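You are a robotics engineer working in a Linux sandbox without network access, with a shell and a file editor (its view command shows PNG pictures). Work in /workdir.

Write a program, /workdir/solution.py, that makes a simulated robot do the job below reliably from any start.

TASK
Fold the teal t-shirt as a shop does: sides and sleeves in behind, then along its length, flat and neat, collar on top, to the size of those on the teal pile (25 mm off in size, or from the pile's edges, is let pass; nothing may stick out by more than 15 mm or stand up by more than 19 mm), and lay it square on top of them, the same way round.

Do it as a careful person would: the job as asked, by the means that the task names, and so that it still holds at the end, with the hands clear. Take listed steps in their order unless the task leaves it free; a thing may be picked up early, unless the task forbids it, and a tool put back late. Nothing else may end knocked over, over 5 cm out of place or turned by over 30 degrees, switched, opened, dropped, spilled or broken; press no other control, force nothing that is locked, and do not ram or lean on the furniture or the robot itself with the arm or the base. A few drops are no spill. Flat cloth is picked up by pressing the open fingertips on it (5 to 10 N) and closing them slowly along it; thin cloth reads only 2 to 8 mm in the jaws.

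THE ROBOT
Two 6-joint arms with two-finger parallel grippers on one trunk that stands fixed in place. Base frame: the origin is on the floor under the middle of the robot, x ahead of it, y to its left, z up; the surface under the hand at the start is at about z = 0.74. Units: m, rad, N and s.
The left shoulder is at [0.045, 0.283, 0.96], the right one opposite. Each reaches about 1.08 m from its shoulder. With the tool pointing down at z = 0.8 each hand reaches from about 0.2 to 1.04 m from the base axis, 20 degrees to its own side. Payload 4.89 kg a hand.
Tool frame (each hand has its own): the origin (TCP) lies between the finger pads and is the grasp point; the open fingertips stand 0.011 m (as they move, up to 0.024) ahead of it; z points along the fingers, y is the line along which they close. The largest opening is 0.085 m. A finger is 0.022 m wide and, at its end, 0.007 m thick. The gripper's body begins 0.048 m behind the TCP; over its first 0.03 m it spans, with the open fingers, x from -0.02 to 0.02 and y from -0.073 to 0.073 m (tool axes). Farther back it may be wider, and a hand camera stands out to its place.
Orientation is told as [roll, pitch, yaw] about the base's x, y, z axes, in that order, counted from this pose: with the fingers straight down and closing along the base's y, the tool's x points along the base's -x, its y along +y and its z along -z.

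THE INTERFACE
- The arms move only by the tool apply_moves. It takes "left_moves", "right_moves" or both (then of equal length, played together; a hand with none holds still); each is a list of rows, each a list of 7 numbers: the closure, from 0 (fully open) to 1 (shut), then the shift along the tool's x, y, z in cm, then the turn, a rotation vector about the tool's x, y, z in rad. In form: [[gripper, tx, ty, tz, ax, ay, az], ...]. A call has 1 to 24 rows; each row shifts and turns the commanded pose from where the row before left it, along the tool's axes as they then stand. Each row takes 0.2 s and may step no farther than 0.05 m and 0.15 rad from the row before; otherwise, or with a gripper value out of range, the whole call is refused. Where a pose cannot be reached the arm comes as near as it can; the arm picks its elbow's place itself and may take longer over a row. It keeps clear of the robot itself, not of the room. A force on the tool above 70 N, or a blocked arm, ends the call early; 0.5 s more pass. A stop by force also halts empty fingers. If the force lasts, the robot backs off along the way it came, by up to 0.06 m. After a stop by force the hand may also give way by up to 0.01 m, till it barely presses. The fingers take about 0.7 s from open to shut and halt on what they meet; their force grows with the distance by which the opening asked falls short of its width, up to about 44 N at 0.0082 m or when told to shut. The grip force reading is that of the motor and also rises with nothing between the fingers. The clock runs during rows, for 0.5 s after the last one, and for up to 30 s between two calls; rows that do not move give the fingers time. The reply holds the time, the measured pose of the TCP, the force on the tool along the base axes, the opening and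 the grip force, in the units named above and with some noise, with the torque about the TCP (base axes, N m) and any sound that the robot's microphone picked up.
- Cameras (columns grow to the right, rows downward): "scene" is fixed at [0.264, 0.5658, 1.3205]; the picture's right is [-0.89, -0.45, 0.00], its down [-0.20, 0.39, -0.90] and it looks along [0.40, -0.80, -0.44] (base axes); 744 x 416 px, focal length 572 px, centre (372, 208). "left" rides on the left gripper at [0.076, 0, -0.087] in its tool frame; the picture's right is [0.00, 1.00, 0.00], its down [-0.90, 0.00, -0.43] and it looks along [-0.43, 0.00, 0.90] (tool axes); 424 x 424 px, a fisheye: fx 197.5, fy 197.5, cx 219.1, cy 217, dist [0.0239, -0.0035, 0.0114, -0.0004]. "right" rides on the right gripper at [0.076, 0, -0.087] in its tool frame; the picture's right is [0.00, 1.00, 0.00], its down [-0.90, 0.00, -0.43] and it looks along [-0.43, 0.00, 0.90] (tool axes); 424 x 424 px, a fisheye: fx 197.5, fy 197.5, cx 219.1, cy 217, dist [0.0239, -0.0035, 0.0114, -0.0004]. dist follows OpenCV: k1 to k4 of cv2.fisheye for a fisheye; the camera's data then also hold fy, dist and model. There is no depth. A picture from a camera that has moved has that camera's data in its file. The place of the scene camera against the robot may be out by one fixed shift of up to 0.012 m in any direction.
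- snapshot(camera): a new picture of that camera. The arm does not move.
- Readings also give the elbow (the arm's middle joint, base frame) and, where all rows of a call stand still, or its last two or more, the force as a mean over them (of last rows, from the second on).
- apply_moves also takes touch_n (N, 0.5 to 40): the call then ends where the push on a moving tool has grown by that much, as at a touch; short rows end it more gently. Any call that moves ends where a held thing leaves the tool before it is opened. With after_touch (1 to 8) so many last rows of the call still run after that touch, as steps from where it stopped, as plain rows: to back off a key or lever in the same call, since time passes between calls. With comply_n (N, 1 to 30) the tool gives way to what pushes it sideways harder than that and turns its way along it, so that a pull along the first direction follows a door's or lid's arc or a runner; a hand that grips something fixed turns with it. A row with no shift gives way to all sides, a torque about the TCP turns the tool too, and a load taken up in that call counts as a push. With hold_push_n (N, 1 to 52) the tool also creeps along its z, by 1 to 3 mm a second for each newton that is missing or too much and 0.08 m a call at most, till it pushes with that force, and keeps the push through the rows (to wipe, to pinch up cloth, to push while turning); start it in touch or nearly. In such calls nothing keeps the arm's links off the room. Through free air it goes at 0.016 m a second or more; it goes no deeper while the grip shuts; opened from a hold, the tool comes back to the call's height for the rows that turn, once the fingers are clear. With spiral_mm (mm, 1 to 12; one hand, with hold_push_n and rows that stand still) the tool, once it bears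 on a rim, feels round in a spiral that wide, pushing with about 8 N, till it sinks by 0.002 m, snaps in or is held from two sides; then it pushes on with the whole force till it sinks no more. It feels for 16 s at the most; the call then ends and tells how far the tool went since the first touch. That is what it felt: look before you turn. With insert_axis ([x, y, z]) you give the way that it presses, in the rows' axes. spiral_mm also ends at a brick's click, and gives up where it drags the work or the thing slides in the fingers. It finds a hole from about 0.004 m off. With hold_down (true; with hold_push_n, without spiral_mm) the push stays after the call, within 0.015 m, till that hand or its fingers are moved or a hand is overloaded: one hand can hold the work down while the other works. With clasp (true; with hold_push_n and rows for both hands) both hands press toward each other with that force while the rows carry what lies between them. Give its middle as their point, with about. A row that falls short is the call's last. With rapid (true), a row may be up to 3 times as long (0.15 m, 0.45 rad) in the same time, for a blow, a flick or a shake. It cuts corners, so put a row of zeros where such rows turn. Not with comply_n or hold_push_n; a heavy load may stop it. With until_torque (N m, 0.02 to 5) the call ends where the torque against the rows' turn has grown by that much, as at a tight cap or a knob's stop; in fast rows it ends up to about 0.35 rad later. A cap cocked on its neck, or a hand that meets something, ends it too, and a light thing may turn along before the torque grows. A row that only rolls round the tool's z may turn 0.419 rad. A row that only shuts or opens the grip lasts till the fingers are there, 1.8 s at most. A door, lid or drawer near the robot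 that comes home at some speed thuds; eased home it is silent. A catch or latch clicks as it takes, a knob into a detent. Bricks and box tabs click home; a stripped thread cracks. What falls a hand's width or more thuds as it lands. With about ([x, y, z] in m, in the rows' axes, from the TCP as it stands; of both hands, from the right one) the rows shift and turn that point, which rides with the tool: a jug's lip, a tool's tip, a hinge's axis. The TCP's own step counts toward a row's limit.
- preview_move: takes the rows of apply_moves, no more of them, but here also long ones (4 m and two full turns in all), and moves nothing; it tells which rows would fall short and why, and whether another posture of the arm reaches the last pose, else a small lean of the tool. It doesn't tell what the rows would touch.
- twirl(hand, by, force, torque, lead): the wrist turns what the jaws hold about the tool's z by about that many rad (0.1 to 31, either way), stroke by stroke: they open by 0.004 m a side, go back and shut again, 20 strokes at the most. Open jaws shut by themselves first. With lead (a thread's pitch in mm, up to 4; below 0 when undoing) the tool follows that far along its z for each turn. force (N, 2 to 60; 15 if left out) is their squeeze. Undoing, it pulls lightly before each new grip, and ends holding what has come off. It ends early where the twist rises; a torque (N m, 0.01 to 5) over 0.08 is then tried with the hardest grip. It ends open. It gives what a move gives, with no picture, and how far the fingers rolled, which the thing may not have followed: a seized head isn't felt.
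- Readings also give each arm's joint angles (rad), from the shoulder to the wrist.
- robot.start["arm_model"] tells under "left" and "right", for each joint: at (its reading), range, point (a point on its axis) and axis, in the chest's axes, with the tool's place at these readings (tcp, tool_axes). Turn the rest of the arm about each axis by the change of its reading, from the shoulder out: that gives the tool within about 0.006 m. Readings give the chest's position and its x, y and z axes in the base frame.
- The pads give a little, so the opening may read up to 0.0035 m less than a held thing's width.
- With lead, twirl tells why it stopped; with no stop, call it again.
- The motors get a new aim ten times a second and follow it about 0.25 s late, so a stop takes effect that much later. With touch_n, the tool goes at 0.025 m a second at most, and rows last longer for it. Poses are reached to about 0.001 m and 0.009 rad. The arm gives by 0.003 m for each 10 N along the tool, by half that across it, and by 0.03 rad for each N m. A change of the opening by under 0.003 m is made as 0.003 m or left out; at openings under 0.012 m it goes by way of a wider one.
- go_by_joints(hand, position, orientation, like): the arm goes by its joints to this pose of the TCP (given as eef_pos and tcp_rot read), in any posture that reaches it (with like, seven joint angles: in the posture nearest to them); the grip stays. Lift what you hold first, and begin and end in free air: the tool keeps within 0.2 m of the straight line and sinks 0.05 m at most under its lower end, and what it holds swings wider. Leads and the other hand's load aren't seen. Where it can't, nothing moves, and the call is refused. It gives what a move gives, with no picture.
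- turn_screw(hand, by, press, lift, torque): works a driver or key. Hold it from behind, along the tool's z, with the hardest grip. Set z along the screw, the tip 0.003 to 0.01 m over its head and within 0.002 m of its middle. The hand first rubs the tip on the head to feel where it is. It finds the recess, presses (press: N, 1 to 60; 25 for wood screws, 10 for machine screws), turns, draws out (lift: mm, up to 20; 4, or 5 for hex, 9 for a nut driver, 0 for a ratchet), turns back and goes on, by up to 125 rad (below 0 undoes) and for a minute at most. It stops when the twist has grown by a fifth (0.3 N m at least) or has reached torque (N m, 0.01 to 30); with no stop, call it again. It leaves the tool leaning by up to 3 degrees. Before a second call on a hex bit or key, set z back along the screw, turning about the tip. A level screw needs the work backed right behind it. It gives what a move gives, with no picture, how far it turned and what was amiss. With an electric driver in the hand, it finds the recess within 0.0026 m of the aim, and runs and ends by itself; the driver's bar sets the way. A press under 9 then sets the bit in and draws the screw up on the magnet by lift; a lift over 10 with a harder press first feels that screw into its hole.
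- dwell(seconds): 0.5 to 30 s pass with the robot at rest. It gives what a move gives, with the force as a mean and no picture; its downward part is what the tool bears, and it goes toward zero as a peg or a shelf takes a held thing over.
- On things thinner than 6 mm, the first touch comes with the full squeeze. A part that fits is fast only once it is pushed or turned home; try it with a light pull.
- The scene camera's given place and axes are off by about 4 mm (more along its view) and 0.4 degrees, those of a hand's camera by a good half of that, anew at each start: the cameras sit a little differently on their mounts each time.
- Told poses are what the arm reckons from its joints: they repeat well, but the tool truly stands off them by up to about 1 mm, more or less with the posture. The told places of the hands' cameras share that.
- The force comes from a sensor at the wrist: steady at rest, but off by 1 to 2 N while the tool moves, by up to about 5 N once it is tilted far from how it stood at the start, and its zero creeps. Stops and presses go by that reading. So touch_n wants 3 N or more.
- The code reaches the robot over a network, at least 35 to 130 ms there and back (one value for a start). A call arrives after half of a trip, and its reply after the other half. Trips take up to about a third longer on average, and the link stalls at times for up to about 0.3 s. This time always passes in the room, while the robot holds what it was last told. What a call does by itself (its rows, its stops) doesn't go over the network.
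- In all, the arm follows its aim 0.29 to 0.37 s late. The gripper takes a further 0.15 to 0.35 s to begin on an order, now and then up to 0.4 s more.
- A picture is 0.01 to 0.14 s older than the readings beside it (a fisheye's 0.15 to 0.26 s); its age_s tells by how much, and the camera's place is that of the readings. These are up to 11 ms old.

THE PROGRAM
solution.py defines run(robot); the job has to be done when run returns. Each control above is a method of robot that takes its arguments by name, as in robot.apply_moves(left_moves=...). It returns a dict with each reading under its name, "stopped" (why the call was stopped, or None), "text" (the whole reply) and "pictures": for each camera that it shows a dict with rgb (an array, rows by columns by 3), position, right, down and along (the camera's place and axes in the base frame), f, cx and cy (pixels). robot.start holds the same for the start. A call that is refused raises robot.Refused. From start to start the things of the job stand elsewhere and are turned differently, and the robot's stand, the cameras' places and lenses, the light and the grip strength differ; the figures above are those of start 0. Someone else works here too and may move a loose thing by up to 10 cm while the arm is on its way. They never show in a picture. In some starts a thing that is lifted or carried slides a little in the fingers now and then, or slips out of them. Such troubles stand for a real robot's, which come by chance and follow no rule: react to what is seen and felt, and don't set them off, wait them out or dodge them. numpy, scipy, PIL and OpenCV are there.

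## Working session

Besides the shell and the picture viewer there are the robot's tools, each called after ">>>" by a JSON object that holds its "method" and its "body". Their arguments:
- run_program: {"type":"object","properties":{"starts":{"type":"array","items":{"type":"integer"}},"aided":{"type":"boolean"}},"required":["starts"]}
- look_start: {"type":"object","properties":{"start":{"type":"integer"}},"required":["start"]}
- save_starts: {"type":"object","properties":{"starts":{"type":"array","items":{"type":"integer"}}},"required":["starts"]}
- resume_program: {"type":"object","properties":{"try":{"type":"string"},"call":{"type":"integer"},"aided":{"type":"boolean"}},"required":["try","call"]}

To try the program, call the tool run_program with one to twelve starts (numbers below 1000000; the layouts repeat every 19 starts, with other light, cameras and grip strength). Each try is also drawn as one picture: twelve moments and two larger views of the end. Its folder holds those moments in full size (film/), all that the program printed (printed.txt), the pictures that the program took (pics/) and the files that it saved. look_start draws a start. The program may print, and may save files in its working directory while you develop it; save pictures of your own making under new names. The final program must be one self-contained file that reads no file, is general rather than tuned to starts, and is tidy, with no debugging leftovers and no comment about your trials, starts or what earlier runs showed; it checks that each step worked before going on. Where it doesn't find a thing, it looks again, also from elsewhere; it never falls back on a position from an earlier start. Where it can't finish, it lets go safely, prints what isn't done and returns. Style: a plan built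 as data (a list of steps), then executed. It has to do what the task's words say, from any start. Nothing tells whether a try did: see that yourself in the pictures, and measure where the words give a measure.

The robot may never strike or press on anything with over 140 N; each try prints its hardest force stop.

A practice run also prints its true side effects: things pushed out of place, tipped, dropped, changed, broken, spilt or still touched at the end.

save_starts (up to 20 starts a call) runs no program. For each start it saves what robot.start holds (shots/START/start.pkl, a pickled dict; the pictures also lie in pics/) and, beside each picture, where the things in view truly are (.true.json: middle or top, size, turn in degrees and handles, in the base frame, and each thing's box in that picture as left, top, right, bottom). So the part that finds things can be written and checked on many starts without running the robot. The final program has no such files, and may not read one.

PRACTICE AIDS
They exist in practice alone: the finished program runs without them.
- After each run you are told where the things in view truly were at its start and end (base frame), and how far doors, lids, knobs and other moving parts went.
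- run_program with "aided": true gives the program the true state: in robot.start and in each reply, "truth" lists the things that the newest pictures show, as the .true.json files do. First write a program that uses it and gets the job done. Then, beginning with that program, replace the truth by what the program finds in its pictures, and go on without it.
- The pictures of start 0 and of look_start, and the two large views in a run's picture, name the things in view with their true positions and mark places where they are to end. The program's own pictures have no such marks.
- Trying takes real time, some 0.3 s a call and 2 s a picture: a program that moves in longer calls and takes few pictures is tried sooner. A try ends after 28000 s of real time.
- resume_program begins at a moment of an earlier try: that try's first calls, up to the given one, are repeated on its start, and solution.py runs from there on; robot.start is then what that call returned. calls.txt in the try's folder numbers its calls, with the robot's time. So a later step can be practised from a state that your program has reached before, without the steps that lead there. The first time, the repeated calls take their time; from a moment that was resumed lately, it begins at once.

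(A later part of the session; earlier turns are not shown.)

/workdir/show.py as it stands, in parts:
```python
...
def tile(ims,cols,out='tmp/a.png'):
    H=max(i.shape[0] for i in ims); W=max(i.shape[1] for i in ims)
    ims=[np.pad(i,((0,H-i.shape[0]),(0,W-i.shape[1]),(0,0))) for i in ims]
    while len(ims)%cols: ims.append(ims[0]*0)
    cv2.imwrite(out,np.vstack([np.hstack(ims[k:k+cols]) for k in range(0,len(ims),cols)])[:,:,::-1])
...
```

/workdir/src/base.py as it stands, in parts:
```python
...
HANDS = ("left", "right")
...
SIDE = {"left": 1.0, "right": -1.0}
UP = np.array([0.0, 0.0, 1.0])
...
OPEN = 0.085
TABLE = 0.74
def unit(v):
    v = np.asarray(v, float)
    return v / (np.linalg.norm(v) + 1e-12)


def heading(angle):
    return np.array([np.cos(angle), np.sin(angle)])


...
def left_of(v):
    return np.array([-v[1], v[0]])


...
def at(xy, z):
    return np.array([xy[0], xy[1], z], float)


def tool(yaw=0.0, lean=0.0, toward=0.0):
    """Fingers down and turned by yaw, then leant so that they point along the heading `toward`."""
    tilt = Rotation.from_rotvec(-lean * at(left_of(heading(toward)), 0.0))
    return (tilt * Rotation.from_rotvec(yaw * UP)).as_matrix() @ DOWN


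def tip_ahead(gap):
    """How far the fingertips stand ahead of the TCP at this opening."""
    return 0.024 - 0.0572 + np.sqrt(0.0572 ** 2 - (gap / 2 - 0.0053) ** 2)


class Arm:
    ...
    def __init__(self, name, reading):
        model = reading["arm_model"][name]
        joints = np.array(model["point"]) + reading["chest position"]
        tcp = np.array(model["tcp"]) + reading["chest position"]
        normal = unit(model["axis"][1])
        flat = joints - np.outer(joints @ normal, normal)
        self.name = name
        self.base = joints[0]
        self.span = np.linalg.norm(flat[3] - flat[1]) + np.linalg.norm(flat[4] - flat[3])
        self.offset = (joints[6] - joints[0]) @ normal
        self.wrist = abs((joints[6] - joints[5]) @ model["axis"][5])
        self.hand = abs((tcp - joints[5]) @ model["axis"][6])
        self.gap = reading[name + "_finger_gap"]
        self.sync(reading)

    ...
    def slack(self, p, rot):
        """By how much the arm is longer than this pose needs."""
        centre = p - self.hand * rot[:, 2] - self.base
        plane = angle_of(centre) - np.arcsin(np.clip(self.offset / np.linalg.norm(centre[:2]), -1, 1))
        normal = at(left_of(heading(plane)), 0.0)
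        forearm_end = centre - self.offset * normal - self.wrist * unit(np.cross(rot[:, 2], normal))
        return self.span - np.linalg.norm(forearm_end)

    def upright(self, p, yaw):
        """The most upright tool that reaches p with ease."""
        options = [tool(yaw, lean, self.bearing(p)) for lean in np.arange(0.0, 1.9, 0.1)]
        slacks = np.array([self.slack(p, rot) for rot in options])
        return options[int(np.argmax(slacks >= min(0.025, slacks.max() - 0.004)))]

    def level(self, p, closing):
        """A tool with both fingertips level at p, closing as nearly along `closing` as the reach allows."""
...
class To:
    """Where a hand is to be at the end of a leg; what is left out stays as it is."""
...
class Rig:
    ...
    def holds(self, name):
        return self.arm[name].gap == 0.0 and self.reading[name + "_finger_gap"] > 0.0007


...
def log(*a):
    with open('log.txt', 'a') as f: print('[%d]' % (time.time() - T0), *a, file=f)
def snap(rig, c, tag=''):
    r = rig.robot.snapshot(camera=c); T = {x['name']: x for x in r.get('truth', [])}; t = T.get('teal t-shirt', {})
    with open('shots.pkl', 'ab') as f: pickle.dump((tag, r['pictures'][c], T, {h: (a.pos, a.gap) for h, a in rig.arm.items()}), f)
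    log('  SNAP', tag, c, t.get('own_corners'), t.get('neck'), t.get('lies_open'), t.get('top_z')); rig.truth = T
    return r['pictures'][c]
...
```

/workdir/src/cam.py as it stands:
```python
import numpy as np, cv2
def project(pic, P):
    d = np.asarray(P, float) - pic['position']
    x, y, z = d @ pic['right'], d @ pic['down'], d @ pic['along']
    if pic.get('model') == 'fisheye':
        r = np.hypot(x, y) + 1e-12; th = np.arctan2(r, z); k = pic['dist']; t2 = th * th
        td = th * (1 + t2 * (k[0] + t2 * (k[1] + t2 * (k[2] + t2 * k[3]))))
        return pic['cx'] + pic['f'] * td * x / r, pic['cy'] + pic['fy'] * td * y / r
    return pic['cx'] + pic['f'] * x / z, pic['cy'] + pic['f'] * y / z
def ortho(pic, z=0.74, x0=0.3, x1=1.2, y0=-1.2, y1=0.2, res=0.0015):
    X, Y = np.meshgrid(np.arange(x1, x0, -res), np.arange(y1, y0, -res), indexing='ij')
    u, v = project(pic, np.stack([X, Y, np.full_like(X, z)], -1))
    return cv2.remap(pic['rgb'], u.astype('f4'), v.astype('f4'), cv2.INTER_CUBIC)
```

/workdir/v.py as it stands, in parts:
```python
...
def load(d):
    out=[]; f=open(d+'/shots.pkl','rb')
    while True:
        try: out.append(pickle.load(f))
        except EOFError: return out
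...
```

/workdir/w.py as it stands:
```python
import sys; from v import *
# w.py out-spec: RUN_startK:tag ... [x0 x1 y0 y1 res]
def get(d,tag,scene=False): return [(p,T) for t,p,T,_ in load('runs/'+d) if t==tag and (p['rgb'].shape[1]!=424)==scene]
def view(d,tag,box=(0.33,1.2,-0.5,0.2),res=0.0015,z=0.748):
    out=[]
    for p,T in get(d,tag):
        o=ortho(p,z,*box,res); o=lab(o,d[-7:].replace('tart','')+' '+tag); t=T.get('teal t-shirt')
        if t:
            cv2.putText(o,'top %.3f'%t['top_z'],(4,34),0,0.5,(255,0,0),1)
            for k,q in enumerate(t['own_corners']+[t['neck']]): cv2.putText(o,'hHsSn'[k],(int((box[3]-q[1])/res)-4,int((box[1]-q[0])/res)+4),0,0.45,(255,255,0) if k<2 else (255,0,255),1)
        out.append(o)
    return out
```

View /workdir/tmp/a.png

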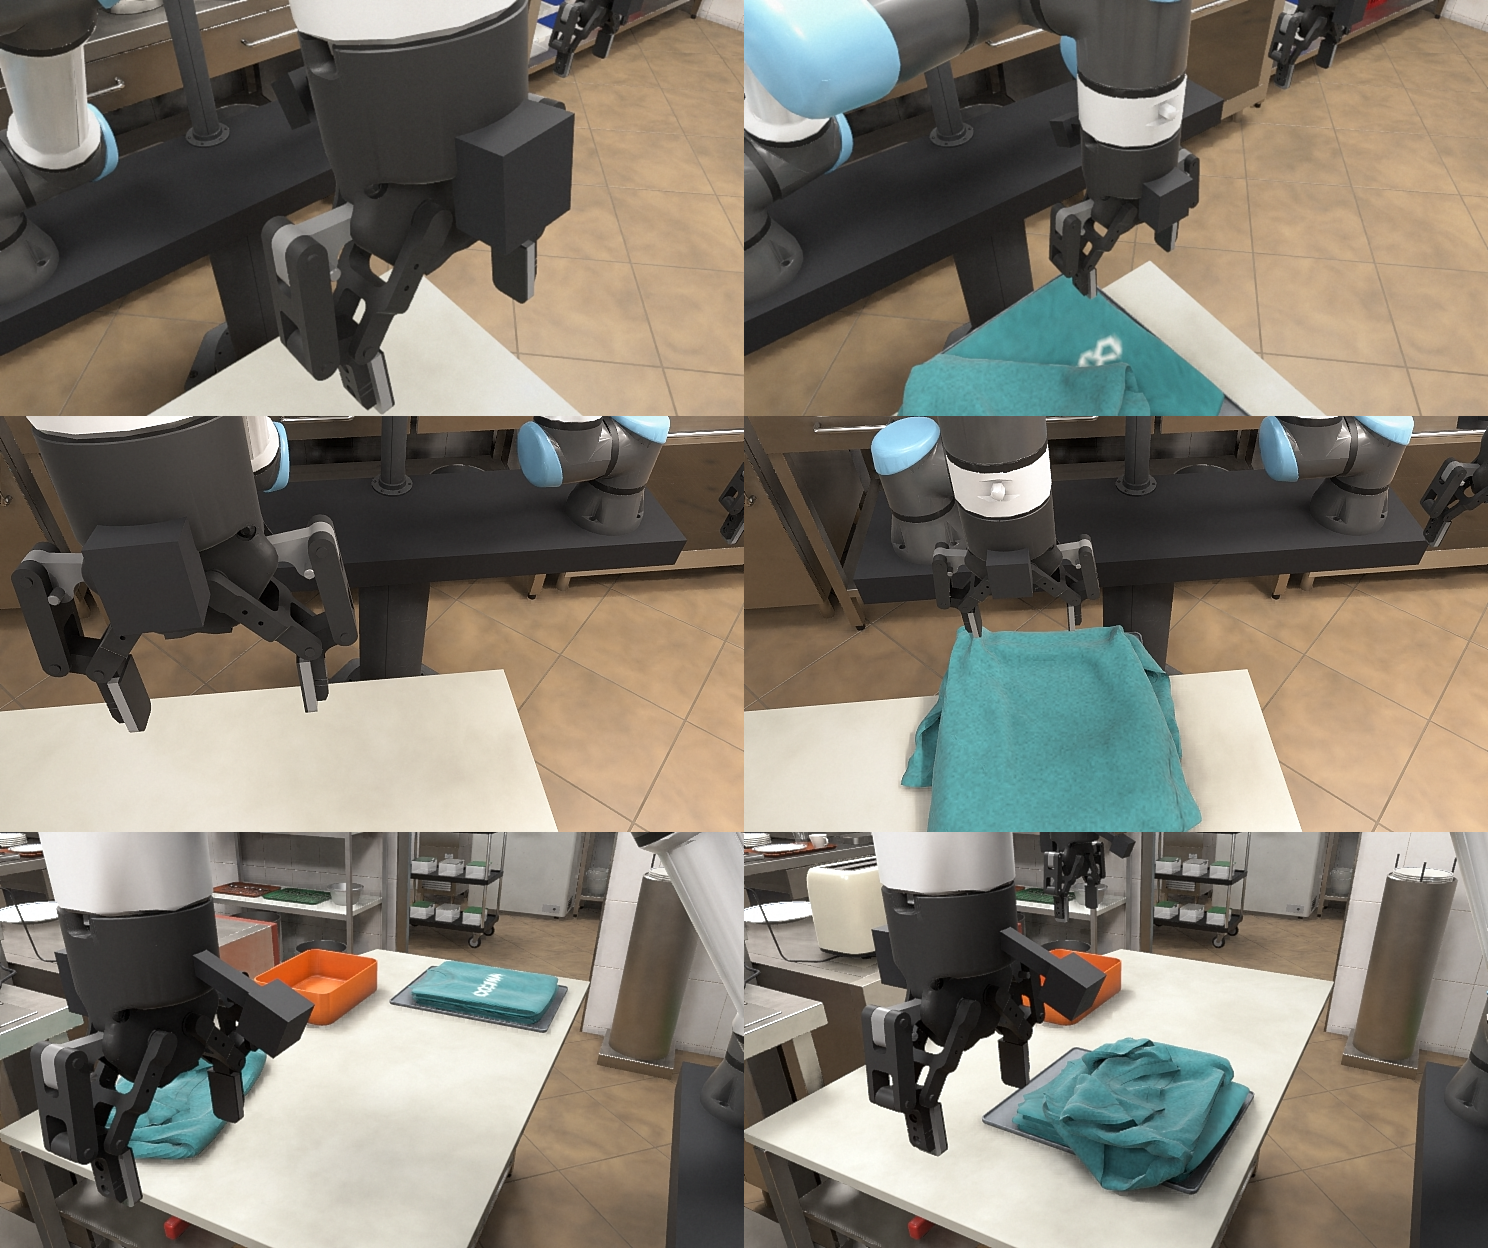

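View /workdir/runs/010_start2/film.png

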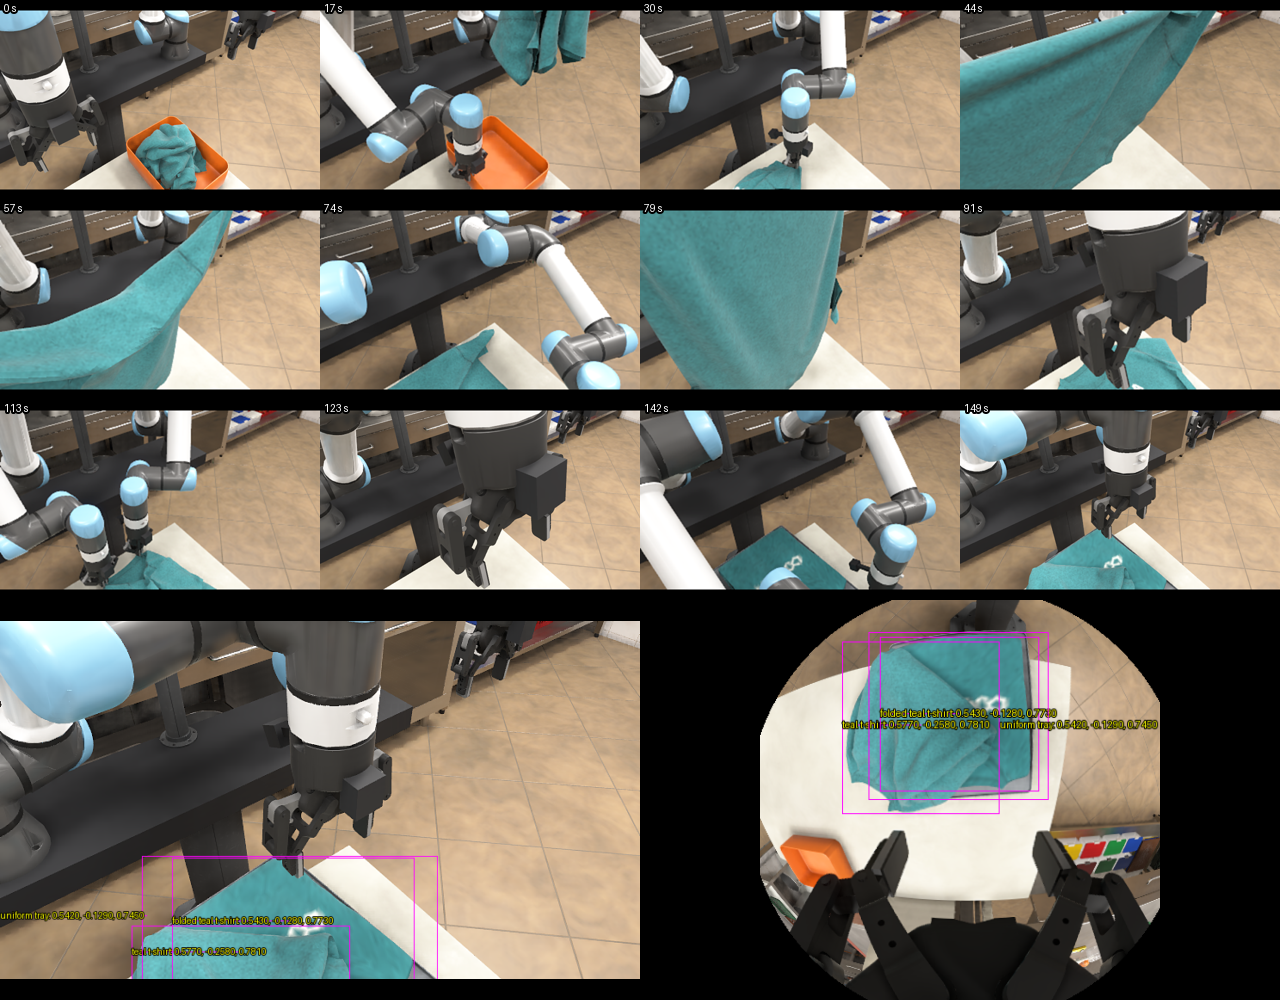

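```bash
cd /workdir; python3 - <<'E'
s=open('src/base.py').read()
s=s.replace("self.offset = (joints[6] - joints[0]) @ normal","self.offset = (joints[5] - joints[0]) @ normal")
open('src/base.py','w').write(s)
E
cat > src/lib.py <<'E'
def teal(rgb):
    f=cv2.GaussianBlur(rgb.astype('f4'),(0,0),0.8); r,g,b=f[...,0],f[...,1],f[...,2]
    return (r<0.76*np.minimum(g,b))&(g>25)&(np.abs(g-b)<0.3*g)
def cloth_pts(pic,ymin=-0.68,z=0.746):
    res=0.002; o=ortho(pic,z,0.3,1.2,ymin,0.25,res); m=teal(o).astype('u1')
    cs,_=cv2.findContours(m,cv2.RETR_EXTERNAL,cv2.CHAIN_APPROX_NONE); m[:]=0; cv2.drawContours(m,[max(cs,key=cv2.contourArea)],0,1,-1); i,j=np.nonzero(m)
    return np.stack([1.2-i*res,0.25-j*res],1)
def inward(P,p,r=0.05):
    return unit(P[np.linalg.norm(P-p,axis=1)<r].mean(0)-p)
def extreme(P,d,n=12): return P[np.argsort(-(P@d))[:n]].mean(0)
class Frame:
    def __init__(s,o,a): s.o,s.a=np.asarray(o,float)[:2],a; s.M=np.stack([heading(a),left_of(heading(a))])
    def xy(s,u,v): return s.o+np.array([u,v])@s.M
    def uv(s,P): return (np.asarray(P)[...,:2]-s.o)@s.M.T
def setup(robot):
    global rig,L,R,A,m
    rig=Rig(robot); A=rig.arm; L,R=A['left'],A['right']; m=rig.move
def tips(h,p,yaw=None,gap=None,rot=None):
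    yaw=A[h].yaw if yaw is None else yaw
    if rot is None: rot=A[h].upright(p,yaw); rot=A[h].upright(p-0.024*rot[:,2],yaw)
    return To(p-tip_ahead(gap or 0.)*rot[:,2],gap,yaw,rot)
def pinch(spots,gap=0.05,thick=0.0):
    """spots: hand -> (where the standing finger is put, direction in which the other finger starts)"""
    legs=[{},{},{},{},{}]
    for h,(p,c) in spots.items():
        arm=A[h]; yaw,lean=arm.level(at(p,0.76),c); Rm=tool(yaw,lean,yaw); log('pinch',h,p,yaw,lean); d=left_of(heading(yaw)); d=d*np.sign(d@c)
        def place(g,up=0.): return at(p+d*g/2,TABLE-0.0003+thick+0.009*np.sin(lean)+up)-Rm[:,2]*tip_ahead(g)
        for leg,to in zip(legs,[To(place(gap,0.08),gap,yaw),To(place(gap,0.015),rot=Rm),To(place(gap),rot=Rm),To(place(gap/2),gap/2,rot=Rm),To(place(0.),0.,rot=Rm)]): leg[h]=to
    m(*legs)
    return all(rig.holds(h) for h in spots)
def both(F,u,z,D,yaw=None,gap=None,**k): return dict(**{h:To(at(F.xy(u,SIDE[h]*D/2),z),gap,None if yaw is None else yaw+F.a) for h in HANDS},**k)
def zip2(d,**k): return [dict(zip(d,t),**k) for t in zip(*d.values())]
def VIEW(): return dict(left=To((0.5,0.4,1.1),OPEN,0.),right=To((0.68,-0.2,1.24),OPEN,0.,tool(0,0.15,0)))
def stereo(tag,x,y,z=1.08):
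    for dy in (-0.09,0,0.09):
        m(dict(right=To((x,y+dy,z),OPEN,0.,tool(0,0.,0) if R.slack(np.array([x,y+dy,z]),tool())>0.01 else None),left=To((0.5,0.45,1.1),OPEN,0.))); snap(rig,'right','st_'+tag)
def body(P,F,lo,hi):
    U=F.uv(P); us=np.arange(lo,hi,0.01); mid=[(U[abs(U[:,0]-u)<0.004,1].min()+U[abs(U[:,0]-u)<0.004,1].max())/2 for u in us]
    k,b=np.polyfit(us,mid,1); G=Frame(F.xy(0,b),F.a+np.arctan(k)); U=G.uv(P); hem=np.percentile(U[abs(U[:,1])<0.05,0],99.8); log('body',G.xy(hem,0),np.degrees(G.a),U[:,0].min()-hem)
    return Frame(G.xy(hem,0),G.a)
def low_arc(h,a,b,top,z=0.762): return [tips(h,at(a+(b-a)*t,TABLE+top*q)) for t,q in ((0.12,0.55),(0.35,1.0),(0.8,1.0))]+[tips(h,at(b,z))]
E
cat > src/r1.py <<'E'
def run(robot):
    setup(robot); D=np.linalg.norm(L.pos-R.pos)-0.02
    F=Frame((1.03,-0.14),np.radians(4))
    m(both(F,-0.69,1.43,D,yaw=0.,step=0.1),both(F,-0.68,1.1,D,step=0.1),both(F,-0.43,0.9,D,step=0.07),both(F,-0.1,0.8,D,step=0.07),{h:tips(h,at(F.xy(0,SIDE[h]*D/2),0.755)) for h in HANDS}|dict(step=0.05))
    m(dict(left=To(gap=0.04),right=To(gap=0.04)),{h:To(A[h].pos+[-0.02,0,0.12]) for h in HANDS},VIEW())
    P=cloth_pts(snap(rig,'right','flat')); F=body(P,F,-0.36,-0.08); U=F.uv(P); W=0.28; sp={}; goal={}
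    for h in HANDS:
        Q=U[(U[:,0]<-0.35)&(P[:,1]<0.12)&(P[:,0]>0.41)]; q=extreme(Q,[0,SIDE[h]],20)-[0,SIDE[h]*0.035]; sp[h]=(F.xy(*q),F.M[1]*SIDE[h]); goal[h]=F.xy(q[0],SIDE[h]*(W+0.012)-q[1]); log('sleeve',h,q)
    pinch(sp)
    al,ar=[low_arc(h,sp[h][0],goal[h],0.065,0.76) for h in HANDS]
    m(dict(left=al[0],right=ar[0],step=0.03),*[dict(left=t,step=0.04) for t in al[1:]],dict(left=To(gap=0.04)),dict(left=To(at(goal['left'],0.9))),dict(left=To(at(sp['left'][0],1.0)+[0,0.1,0])),*[dict(right=t,step=0.04) for t in ar[1:]],dict(right=To(gap=0.04)),dict(right=To(at(goal['right'],0.9))),VIEW())
    P=cloth_pts(snap(rig,'right','sleeves')); U=F.uv(P)
    for h in HANDS:
        u=-0.06; v=(U[abs(U[:,0]-u)<0.01,1]*SIDE[h]).max()-0.028; sp[h]=(F.xy(u,SIDE[h]*v),F.M[1]*SIDE[h]); goal[h]=F.xy(u,SIDE[h]*(W-0.02+0.012-v)); log('hem',h,v)
    pinch(sp); m(*zip2({h:low_arc(h,sp[h][0],goal[h],0.04,0.755) for h in HANDS},step=0.03)); m(dict(left=To(gap=0.04),right=To(gap=0.04)),{h:To(A[h].pos+[-0.02,0,0.12]) for h in HANDS},VIEW())
    P=cloth_pts(snap(rig,'right','sides')); U=F.uv(P); stereo('sides',0.72,-0.16,1.12)
    u=-0.33; p={h:F.xy(u,SIDE[h]*((U[abs(U[:,0]-u)<0.01,1]*SIDE[h]).max()-0.009)) for h in HANDS}
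    m({h:tips(h,at(p[h],0.82),yaw=F.a,gap=0.) for h in HANDS},{h:tips(h,at(p[h],0.742 if h=='right' else 0.744),gap=0.) for h in HANDS}|dict(step=0.03),dict(left=To(),rows=3))
    m({h:tips(h,at(p[h],0.85),gap=0.) for h in HANDS}|dict(step=0.04)); stereo('pressed',0.72,-0.16,1.12)
E
cat src/base.py src/cam.py src/lib.py src/r1.py > solution.py; python3 -c "import solution"
```

```text
(no output)
```

>>> {"method": "resume_program", "body": {"try": "007_start2", "call": 30, "aided": true}}

```text
start 2: the program ran to its end; ended at 128 s after 24 calls; force stops 0; side effects: pile tray was pushed out of place; uniform basket was pushed out of place; picture: runs/011_start2/film.png
truly, at the start (base frame, m): teal t-shirt middle [0.535, -0.02, 0.788], its own corners (two of the hem, then the upper outer ends) [[0.543, -0.114, 0.748], [0.516, -0.009, 0.746], [0.665, -0.101, 0.756], [0.475, -0.089, 0.745]], the middle of its top edge [0.568, 0.091, 0.748], 12% lying open; laundry basket middle [0.558, -0.012, 0.782], turned -90.0 degrees
truly, at the end (base frame, m): teal t-shirt middle [0.7, -0.127, 0.748], its own corners (two of the hem, then the upper outer ends) [[1.045, -0.277, 0.751], [0.982, -0.011, 0.777], [0.551, 0.035, 0.747], [0.508, -0.154, 0.755]], the middle of its top edge [0.379, -0.135, 0.745], 59% lying open
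```

```bash
cd /workdir; cat >> w.py <<'E'
def height(pics,box,res=0.002,zs=np.arange(0.734,0.85,0.002)):
    C=[]
    for z in zs:
        G=[]
        for p in pics:
            g=ortho(p,z,*box,res).astype('f4').mean(2); g=cv2.GaussianBlur(g,(0,0),0.6)-cv2.GaussianBlur(g,(0,0),2.5); G.append(g/np.sqrt(cv2.GaussianBlur(g*g,(0,0),2.5)+0.3))
        C.append(cv2.GaussianBlur(sum(G[i]*G[j] for i in range(len(G)) for j in range(i)),(0,0),3.5))
    C=np.array(C); H=zs[C.argmax(0)].astype('f4'); return cv2.medianBlur(H,5)
def hview(d,tag,box=(0.33,1.2,-0.4,0.14),res=0.0015,z0=0.74):
    S=get(d,'st_'+tag); pics=[p for p,_ in S]; H=height(pics,box,res); o=ortho(pics[1],z0+0.012,*box,res); f=o.astype(int); m=(f[...,0]<0.8*f[...,1])
    m=cv2.morphologyEx(m.astype('u1'),cv2.MORPH_CLOSE,np.ones((15,15)))>0
    c=cv2.applyColorMap(np.clip((H-z0)/0.05*255,0,255).astype('u1'),cv2.COLORMAP_JET)[:,:,::-1]*m[...,None]
    c=lab(c,'0-50mm med %.0f p95 %.0f'%tuple(1000*(np.percentile(H[m],[50,95])-z0)))
    return [lab(o,tag+' top %.3f'%S[1][1]['teal t-shirt']['top_z']),c]
E
python3 - <<'E'
from w import *
d='011_start2'; ims=[]
for t in ['flat','sleeves','sides']: ims+=view(d,t)
ims+=hview(d,'sides')+hview(d,'pressed')
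tile(ims,4)
E
cut -c1-230 runs/011_start2/log.txt; cat runs/011_start2/calls.txt | tail -25
```

```text
[1124]  87.0 rows 19 dt 4.7 ('l', [1.0024, 0.0968, 0.7768], [-1.2, -1.8, -0.1], 0.0036) ('r', [1.0351, -0.3757, 0.7762], [0.2, 2.5, 0.3], 0.0027)   
[1136]  91.4 rows 7 dt 4.4 ('l', [0.5002, 0.4029, 1.1016], [-0.1, -0.1, -0.1], 0.0848) ('r', [0.6789, -0.2013, 1.2395], [0.8, -0.1, 0.2], 0.0853)   
[1137]   SNAP flat right [[1.054, -0.374, 0.742], [0.991, 0.088, 0.742], [0.495, 0.147, 0.736], [0.499, -0.411, 0.748]] [0.379, -0.136, 0.747] 0.9 0.77
[1137] body [ 1.04646243 -0.13403658] -0.6666933224838091 -0.6822770244310636
[1137] sleeve left [-0.45236463  0.2117897 ]
[1137] sleeve right [-0.53773317 -0.27144108]
[1137] pinch left [0.59659275 0.08300237] -0.011635993578402504 0.0
[1137] pinch right [ 0.50560725 -0.39920237] -0.011635993578402677 0.0
[1153]  94.6 rows 8 dt 3.2 ('l', [0.5963, 0.0861, 0.7683], [-0.9, 1.0, 8.9], 0.0052) ('r', [0.5035, -0.4014, 0.768], [1.0, 1.6, 10.2], 0.0036)   
[1217] 102.0 rows 24 dt 7.4 ('l', [0.4992, 0.4031, 1.1019], [-0.4, 0.0, 0.0], 0.0853) ('r', [0.6785, -0.2006, 1.2387], [0.5, -0.2, 0.2], 0.0853)   
[1219]   SNAP sleeves right [[1.05, -0.34, 0.758], [0.98, 0.085, 0.742], [0.551, 0.035, 0.747], [0.507, -0.153, 0.755]] [0.379, -0.134, 0.745] 0.64 0.779
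[1219] hem left 0.2032475348093454
[1219] hem right 0.16660726878421578
[1219] pinch left [0.98883142 0.06989534] -0.011635993578402837 0.4
[1219] pinch right [ 0.98452789 -0.29993443] -0.011635993578402698 0.1
[1238] 106.0 rows 9 dt 4.0 ('l', [0.9787, 0.0726, 0.7699], [-0.6, 0.8, 6.1], 0.002) ('r', [0.98, -0.3028, 0.7683], [1.1, 0.6, 7.7], 0.0036)   
[1256] 108.1 rows 7 dt 2.1 ('l', [0.9722, -0.0533, 0.7741], [-0.9, 1.4, 1.0], 0.002) ('r', [0.9782, -0.2435, 0.7774], [0.1, -0.3, 0.7], 0.0036)   
[1273] 111.9 rows 8 dt 3.8 ('l', [0.4998, 0.4033, 1.1007], [-0.6, 0.0, -0.1], 0.0853) ('r', [0.6798, -0.2017, 1.2378], [0.4, -0.2, 0.2], 0.0848)   
[1274]   SNAP sides right [[1.046, -0.268, 0.755], [0.982, -0.011, 0.777], [0.551, 0.035, 0.747], [0.508, -0.153, 0.755]] [0.379, -0.134, 0.745] 0.59 0.78
[1276] 114.0 rows 2 dt 2.1 ('l', [0.4998, 0.4531, 1.1018], [-0.3, -0.1, 0.1], 0.0853) ('r', [0.7181, -0.2518, 1.1192], [0.9, -0.2, 0.4], 0.0848)   
[1278]   SNAP st_sides right [[1.046, -0.268, 0.755], [0.982, -0.011, 0.777], [0.551, 0.035, 0.747], [0.508, -0.153, 0.755]] [0.379, -0.134, 0.745] 0.59 0.78
[1279] 115.0 rows 1 dt 1.0 ('l', [0.4998, 0.4527, 1.102], [-0.4, 0.3, 0.3], 0.0853) ('r', [0.7184, -0.1609, 1.1186], [1.0, -0.1, -0.3], 0.0848)   
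[1280]   SNAP st_sides right [[1.046, -0.268, 0.755], [0.982, -0.011, 0.777], [0.551, 0.035, 0.747], [0.508, -0.153, 0.755]] [0.379, -0.134, 0.745] 0.59 0.78
[1281] 116.9 rows 1 dt 1.9 ('l', [0.5001, 0.452, 1.1023], [-0.3, -0.1, 0.2], 0.0853) ('r', [0.7186, -0.0731, 1.1188], [0.4, -0.2, 0.1], 0.0848)   
[1282]   SNAP st_sides right [[1.046, -0.268, 0.755], [0.982, -0.011, 0.777], [0.551, 0.035, 0.747], [0.508, -0.153, 0.755]] [0.379, -0.134, 0.745] 0.59 0.78
[1292] 119.9 rows 11 dt 3.0 ('l', [0.718, 0.0305, 0.769], [-0.2, 0.1, 0.6], 0.0) ('r', [0.7133, -0.2796, 0.7678], [-0.5, 0.2, 6.2], 0.0)   
[1302] 122.1 rows 3 dt 2.2 ('l', [0.7177, 0.0303, 0.8747], [-0.4, 0.2, 0.0], 0.0) ('r', [0.7127, -0.278, 0.8734], [0.5, -0.4, 0.0], 0.0)   
[1306] 124.6 rows 5 dt 2.5 ('l', [0.4991, 0.4522, 1.1023], [-0.1, -0.1, -0.2], 0.0853) ('r', [0.7185, -0.2522, 1.1188], [0.1, -0.2, 0.5], 0.0853)   
[1308]   SNAP st_pressed right [[1.045, -0.277, 0.751], [0.982, -0.011, 0.777], [0.551, 0.035, 0.747], [0.508, -0.154, 0.755]] [0.379, -0.135, 0.745] 0.59 0.781
[1310] 126.5 rows 1 dt 1.9 ('l', [0.4994, 0.4522, 1.1021], [-0.4, 0.2, 0.0], 0.0853) ('r', [0.7185, -0.1634, 1.1185], [0.4, 0.3, 0.2], 0.0853)   
[1311]   SNAP st_pressed right [[1.045, -0.277, 0.751], [0.982, -0.011, 0.777], [0.551, 0.035, 0.747], [0.508, -0.154, 0.755]] [0.379, -0.135, 0.745] 0.59 0.781
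[1313] 127.7 rows 1 dt 1.2 ('l', [0.4996, 0.4524, 1.1021], [-0.1, 0.5, -0.5], 0.0853) ('r', [0.7183, -0.0733, 1.118], [0.7, -0.3, 0.2], 0.0853)   
[1314]   SNAP st_pressed right [[1.045, -0.277, 0.751], [0.982, -0.011, 0.777], [0.551, 0.035, 0.747], [0.508, -0.154, 0.755]] [0.379, -0.135, 0.745] 0.59 0.781
30 82.3 s snapshot
31 87.0 s apply_moves
32 91.4 s apply_moves
33 91.5 s snapshot
34 94.6 s apply_moves
35 102.0 s apply_moves
36 102.1 s snapshot
37 106.0 s apply_moves
38 108.1 s apply_moves
39 111.9 s apply_moves
40 112.0 s snapshot
41 114.0 s apply_moves
42 114.1 s snapshot
43 115.0 s apply_moves
44 115.1 s snapshot
45 116.9 s apply_moves
46 117.0 s snapshot
47 119.9 s apply_moves
48 122.1 s apply_moves
49 124.6 s apply_moves
50 124.7 s snapshot
51 126.5 s apply_moves
52 126.6 s snapshot
53 127.7 s apply_moves
54 127.8 s snapshot
```

View /workdir/tmp/a.png

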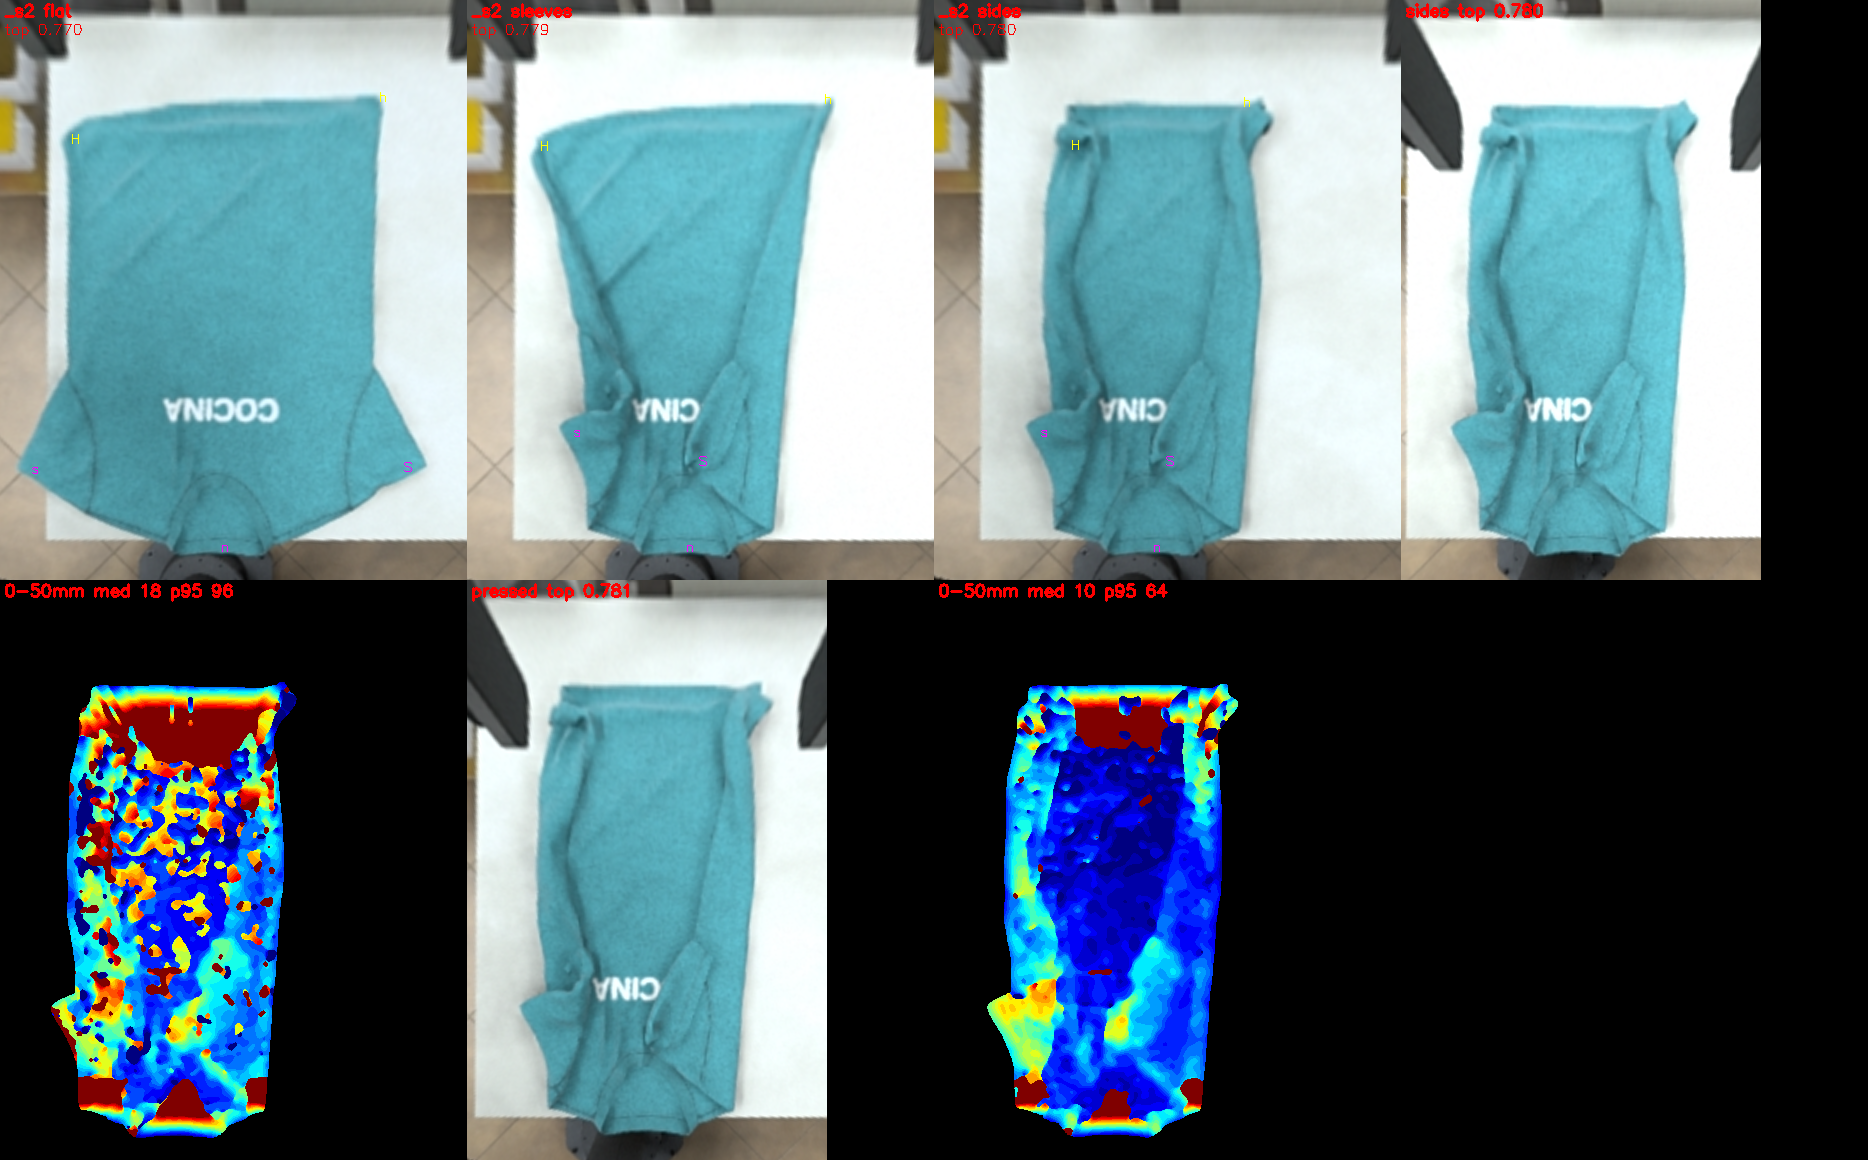

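```bash
cd /workdir
grep -n "pinch\|rows" runs/010_start2/log.txt | tail -6 | cut -c1-220
python3 - <<'E'
s=open('src/lib.py').read()
s=s.replace("""    for dy in (-0.09,0,0.09):
        m(dict(right=To((x,y+dy,z),OPEN,0.,tool(0,0.,0) if R.slack(np.array([x,y+dy,z]),tool())>0.01 else None),left=To((0.5,0.45,1.1),OPEN,0.))); snap(rig,'right','st_'+tag)""",
"""    for dx,dy in ((-0.03,-0.08),(0.03,0),(-0.03,0.08)):
        m(dict(right=To((x+dx,y+dy,z),OPEN,0.),left=To((0.5,0.45,1.1),OPEN,0.)),STILL); snap(rig,'right','st_'+tag)""")
s+='''
STILL=dict(right=To(),rows=2)
def look(tag):
    m(VIEW(),STILL); return cloth_pts(snap(rig,'right',tag))
def push(c,yaw,*goals):
    F=Frame(c,yaw); ds=np.diff([F.uv(g) for g in (c,*goals)],axis=0); s=-np.sign(ds[0,1]); off=-0.1575*ds[:,0]/abs(ds[:,1])
    c0=F.xy((off.min()+off.max())/2,s*0.1575); n=s*F.M[1]; p=at(c0+n*0.025,0.7535); es=[at(c0+g-F.o+n*0.011,0.7535) for g in (c,*goals)]; e=es[-1][:2]
    m(dict(right=To(p+0.1*UP,OPEN,yaw+np.pi/2)),dict(right=To(p),step=0.04),*[dict(right=To(e),step=0.035) for e in es],dict(right=To(at(e+n*0.01,0.7535))),dict(right=To(at(e+n*0.01,0.9))))
def comb(h,p,d,z,far=0.04,gap=0.02):
    """let go at p (fingertips), then brush on along d"""
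    return [tips(h,at(p,z),gap=gap),tips(h,at(p+d*far,z),gap=gap),tips(h,at(p+d*far,z+0.08),gap=gap)]
'''
open('src/lib.py','w').write(s)
E
cat > src/r2.py <<'E'
def run(robot):
    setup(robot); D=np.linalg.norm(L.pos-R.pos)-0.025
    F=Frame((1.04,-0.15),0.); W=0.28; v=W-0.01-D/2+0.012
    legs=[both(F,-0.70,1.43,D,yaw=0.,step=0.1),both(F,-0.69,1.1,D,step=0.1),both(F,-0.44,0.9,D,step=0.07),both(F,-0.1,0.8,D,step=0.07),{h:tips(h,at(F.xy(0,SIDE[h]*D/2),0.752)) for h in HANDS}|dict(step=0.05)]
    goal={h:F.xy(-0.035,SIDE[h]*v) for h in HANDS}
    legs+=zip2({h:low_arc(h,F.xy(0,SIDE[h]*D/2),goal[h],0.04,0.752) for h in HANDS},step=0.03); m(*legs)
    m(*[dict(right=t,step=0.02) for t in comb('right',goal['right'],F.M[1],0.749,0.035)],dict(right=To((0.8,-0.4,1.0))),*[dict(left=t,step=0.02) for t in comb('left',goal['left'],unit([-0.6,-1]),0.749,0.035)])
    P=look('flat'); U=F.uv(P); vs=U[abs(U[:,0]+0.55)<0.1,1]; hem=np.percentile(U[abs(U[:,1])<0.05,0],99.8); F=Frame(F.xy(hem,np.mean(U[abs(U[:,0]+0.35)<0.03,1])),0.); U=F.uv(P); sp={}; goal={}
    for h in HANDS:
        Q=U[(U[:,0]<-0.35)]; q=extreme(Q,[0,SIDE[h]],20)-[0,SIDE[h]*0.035]; q[1]=min(q[1],0.118-F.o[1]); sp[h]=(F.xy(*q),F.M[1]*SIDE[h]); goal[h]=F.xy(q[0],SIDE[h]*(W+0.005)-q[1]); log('sleeve',h,q)
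    pinch(sp)
    al,ar=[low_arc(h,sp[h][0],goal[h],0.06,0.757)+comb(h,goal[h],-F.M[1]*SIDE[h],0.753) for h in HANDS]
    m(dict(left=al[0],right=ar[0],step=0.03),*[dict(left=t,step=0.04) for t in al[1:]],dict(left=To(at(sp['left'][0],1.0)+[0,0.1,0])),*[dict(right=t,step=0.04) for t in ar[1:]])
    P=look('sides'); U=F.uv(P); stereo('sides',0.72,-0.15,1.12)
    Lp=0.375; top=U[:,0].min(); half=0.12
    u=np.mean([U[abs(U[:,1]-SIDE[h]*half)<0.006,0].min() for h in HANDS])+0.028; sp={h:(F.xy(u,SIDE[h]*half),-F.M[0]) for h in HANDS}; log('shoulder',u,top)
    ug=Lp-(u-top)+0.012; pinch(sp,gap=0.045,thick=0.002)
    def two(G,u,z,gap=None,**k): return {h:tips(h,at(G.xy(u,SIDE[h]*half),z),gap=gap) for h in HANDS}|k
    back=max(0,F.xy(u+2*ug,0)[0]-1.015); u-=back; log('ug',ug,'back',back)
    m(two(F,u,0.765,step=0.03),*[two(F,u+a*ug,TABLE+b*ug,step=0.045) for a,b in [(0.4,0.4),(1,0.8),(1.6,0.45)]],two(F,u+2*ug,0.765,step=0.04))
    m(two(F,u+2*ug,0.756,gap=0.02),two(F,u+2*ug+0.02,0.756,gap=0.02),two(F,u+2*ug+0.01,0.85,gap=0.02))
    P=look('packet'); stereo('packet',0.85,-0.15,1.05)
E
cat src/base.py src/cam.py src/lib.py src/r2.py > solution.py; python3 -c "import solution"
```

```text
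62:[1417] 135.2 rows 5 dt 1.8 ('r', [0.6807, -0.1226, 1.1501], [0.7, 0.0, 0.2], 0.0853)   
65:[1419] pinch left [0.76065775 0.04060272] 0.15970815834187696 0.0
66:[1419] pinch right [ 0.80041527 -0.20621572] 0.15970815834187685 0.0
67:[1529] 142.4 rows 8 dt 7.2 ('l', [0.7607, 0.042, 0.768], [-0.4, 0.2, 0.1], 0.0) ('r', [0.8028, -0.2077, 0.7716], [-0.6, -0.7, 7.9], 0.0052)   
68:[1601] 146.4 rows 16 dt 4.0 ('l', [0.3676, -0.0118, 0.8193], [0.2, 0.0, 0.1], 0.0) ('r', [0.3868, -0.2604, 0.819], [2.6, 0.1, 2.3], 0.0024)   
69:[1626] 149.1 rows 5 dt 2.7 ('l', [0.4991, 0.3003, 1.0999], [0.0, 0.3, -0.1], 0.0848) ('r', [0.6247, -0.1198, 1.0994], [0.3, -0.2, 0.0], 0.0848)   
```

>>> {"method": "resume_program", "body": {"try": "007_start2", "call": 30, "aided": true}}

```text
start 2: the program ran to its end; ended at 128 s after 27 calls; force stops 0; side effects: pile tray was pushed out of place; uniform basket was pushed out of place; picture: runs/012_start2/film.png
truly, at the start (base frame, m): teal t-shirt middle [0.535, -0.02, 0.788], its own corners (two of the hem, then the upper outer ends) [[0.543, -0.114, 0.748], [0.516, -0.009, 0.746], [0.665, -0.101, 0.756], [0.475, -0.089, 0.745]], the middle of its top edge [0.568, 0.091, 0.748], 12% lying open; laundry basket middle [0.558, -0.012, 0.782], turned -90.0 degrees
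truly, at the end (base frame, m): teal t-shirt middle [0.875, -0.083, 0.75], its own corners (two of the hem, then the upper outer ends) [[1.078, -0.241, 0.763], [1.088, -0.137, 0.77], [0.833, 0.044, 0.755], [0.736, 0.02, 0.752]], the middle of its top edge [0.656, 0.107, 0.742], 48% lying open
truly, parts that move: label roll turns from 0 (shut) to 360 (open) degrees: 0 at the start, 0 to 0 on the way, 0 at the end
```

```bash
cd /workdir; cat > q.py <<'E'
import sys,glob; from w import *
d=sorted(glob.glob('runs/*_start*'))[-1][5:] if len(sys.argv)<2 or sys.argv[1]=='.' else sys.argv[1]; ims=[]; seen=[]
for t,p,T,_ in load('runs/'+d):
    if t in seen or p['rgb'].shape[1]!=424 or t.startswith('tray'): continue
    seen.append(t); ims+=hview(d,t[3:],z0=0.783 if 'done' in t else 0.74,box=(0.22,0.8,-0.4,0.14) if 'done' in t else (0.33,1.2,-0.4,0.14)) if t.startswith('st_') else view(d,t,(0.33,1.2,-0.48,0.2))
tile(ims,4)
import re
for l in open('runs/'+d+'/log.txt'):
    if 'SNAP st_' in l or ("0.5, 0.45" in l.replace('0.4998','0.5')) : continue
    print(re.sub(r'(\.\d{3})\d+',r'\1',l.strip())[:210])
E
python3 q.py
```

```text
[76]  90.5 rows 28 dt 8.2 ('l', [0.988, -0.083, 0.771], [-0.3, 2.3, 6.6], 0.003) ('r', [0.996, -0.208, 0.773], [0.2, -0.5, 1.3], 0.002)
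[115]  94.6 rows 17 dt 4.1 ('l', [0.969, -0.113, 0.842], [-0.8, 0.4, -1.0], 0.02) ('r', [0.798, -0.402, 0.999], [0.6, 0.0, 0.3], 0.019)
[122]  97.1 rows 8 dt 2.5 ('l', [0.5, 0.402, 1.102], [-0.2, 0.1, 0.1], 0.085) ('r', [0.679, -0.201, 1.239], [0.4, -0.2, -0.2], 0.085)
[123]   SNAP flat right [[1.003, -0.189, 0.764], [0.977, -0.087, 0.769], [0.549, 0.139, 0.726], [0.515, -0.421, 0.755]] [0.399, -0.093, 0.748] 0.7 0.78
[123] sleeve left [-0.497      0.230]
[123] sleeve right [-0.529     -0.271]
[123] pinch left [0.548 0.112] 0.0 0.0
[123] pinch right [ 0.516 -0.389] 4.163e-17 0.0
[145] 100.2 rows 8 dt 3.1 ('l', [0.548, 0.116, 0.768], [0.0, 1.8, 9.0], 0.002) ('r', [0.514, -0.393, 0.767], [0.4, -1.2, 7.5], 0.003)
[212] 107.5 rows 26 dt 7.3 ('l', [0.548, 0.216, 1.001], [-0.5, 0.5, 0.0], 0.019) ('r', [0.514, -0.094, 0.855], [0.4, 0.2, -0.2], 0.020)
[217] 109.4 rows 6 dt 1.9 ('l', [0.499, 0.403, 1.102], [0.1, 0.3, -0.1], 0.085) ('r', [0.679, -0.201, 1.239], [0.5, -0.2, 0.2], 0.085)
[219]   SNAP sides right [[1.003, -0.189, 0.765], [0.976, -0.087, 0.769], [0.555, -0.039, 0.754], [0.522, -0.099, 0.752]] [0.396, -0.092, 0.742] 0.52 0.782
[223] 112.2 rows 3 dt 1.4 ('l', [0.500, 0.452, 1.102], [-0.4, 0.1, -0.4], 0.085) ('r', [0.749, -0.152, 1.118], [0.1, -0.3, 0.2], 0.085)
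[226] 113.6 rows 3 dt 1.4 ('l', [0.499, 0.452, 1.102], [-0.1, 0.0, 0.1], 0.085) ('r', [0.688, -0.072, 1.118], [0.2, -0.1, -0.4], 0.085)
[228] shoulder -0.602 -0.674
[228] pinch left [0.444      0.002] -1.570 0.0
[228] pinch right [ 0.444      -0.237] 1.570 0.0
[245] 116.8 rows 9 dt 3.2 ('l', [0.444, 0.007, 0.768], [-1.3, -0.5, 7.7], 0.0) ('r', [0.442, -0.242, 0.768], [0.5, 0.6, 9.3], 0.0)
[245] ug 0.314 back 0.058
[258] 118.1 rows 23 dt 1.3 ('l', [0.388, 0.006, 0.790], [-0.2, 0.2, -0.3], 0.0) ('r', [0.387, -0.241, 0.790], [0.7, 0.0, 0.1], 0.0) ['left', 'right'] stopped in row 4 (left hand): the held thing left the tool; 
[285] 120.7 rows 7 dt 2.6 ('l', [1.010, 0.008, 0.869], [-0.7, 0.7, -0.6], 0.02) ('r', [1.015, -0.238, 0.872], [0.8, -0.4, -0.3], 0.02)
[289] 123.1 rows 8 dt 2.4 ('l', [0.498, 0.399, 1.100], [0.1, 0.4, 0.3], 0.085) ('r', [0.678, -0.199, 1.240], [0.3, 0.3, 0.7], 0.085)
[290]   SNAP packet right [[1.078, -0.241, 0.763], [1.088, -0.137, 0.77], [0.833, 0.044, 0.755], [0.736, 0.02, 0.752]] [0.656, 0.107, 0.742] 0.48 0.789
[292] 124.8 rows 4 dt 1.7 ('l', [0.498, 0.449, 1.100], [-0.4, 0.0, 0.1], 0.085) ('r', [0.819, -0.229, 1.049], [0.3, 0.1, 0.2], 0.085)
[295] 126.2 rows 3 dt 1.4 ('l', [0.498, 0.450, 1.100], [-0.3, 0.6, 0.1], 0.085) ('r', [0.879, -0.149, 1.049], [0.6, 0.5, 0.0], 0.085)
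[298] 127.7 rows 3 dt 1.5 ('l', [0.499, 0.449, 1.100], [0.2, 0.2, -0.3], 0.085) ('r', [0.819, -0.070, 1.050], [1.0, -0.3, -0.2], 0.085)
```

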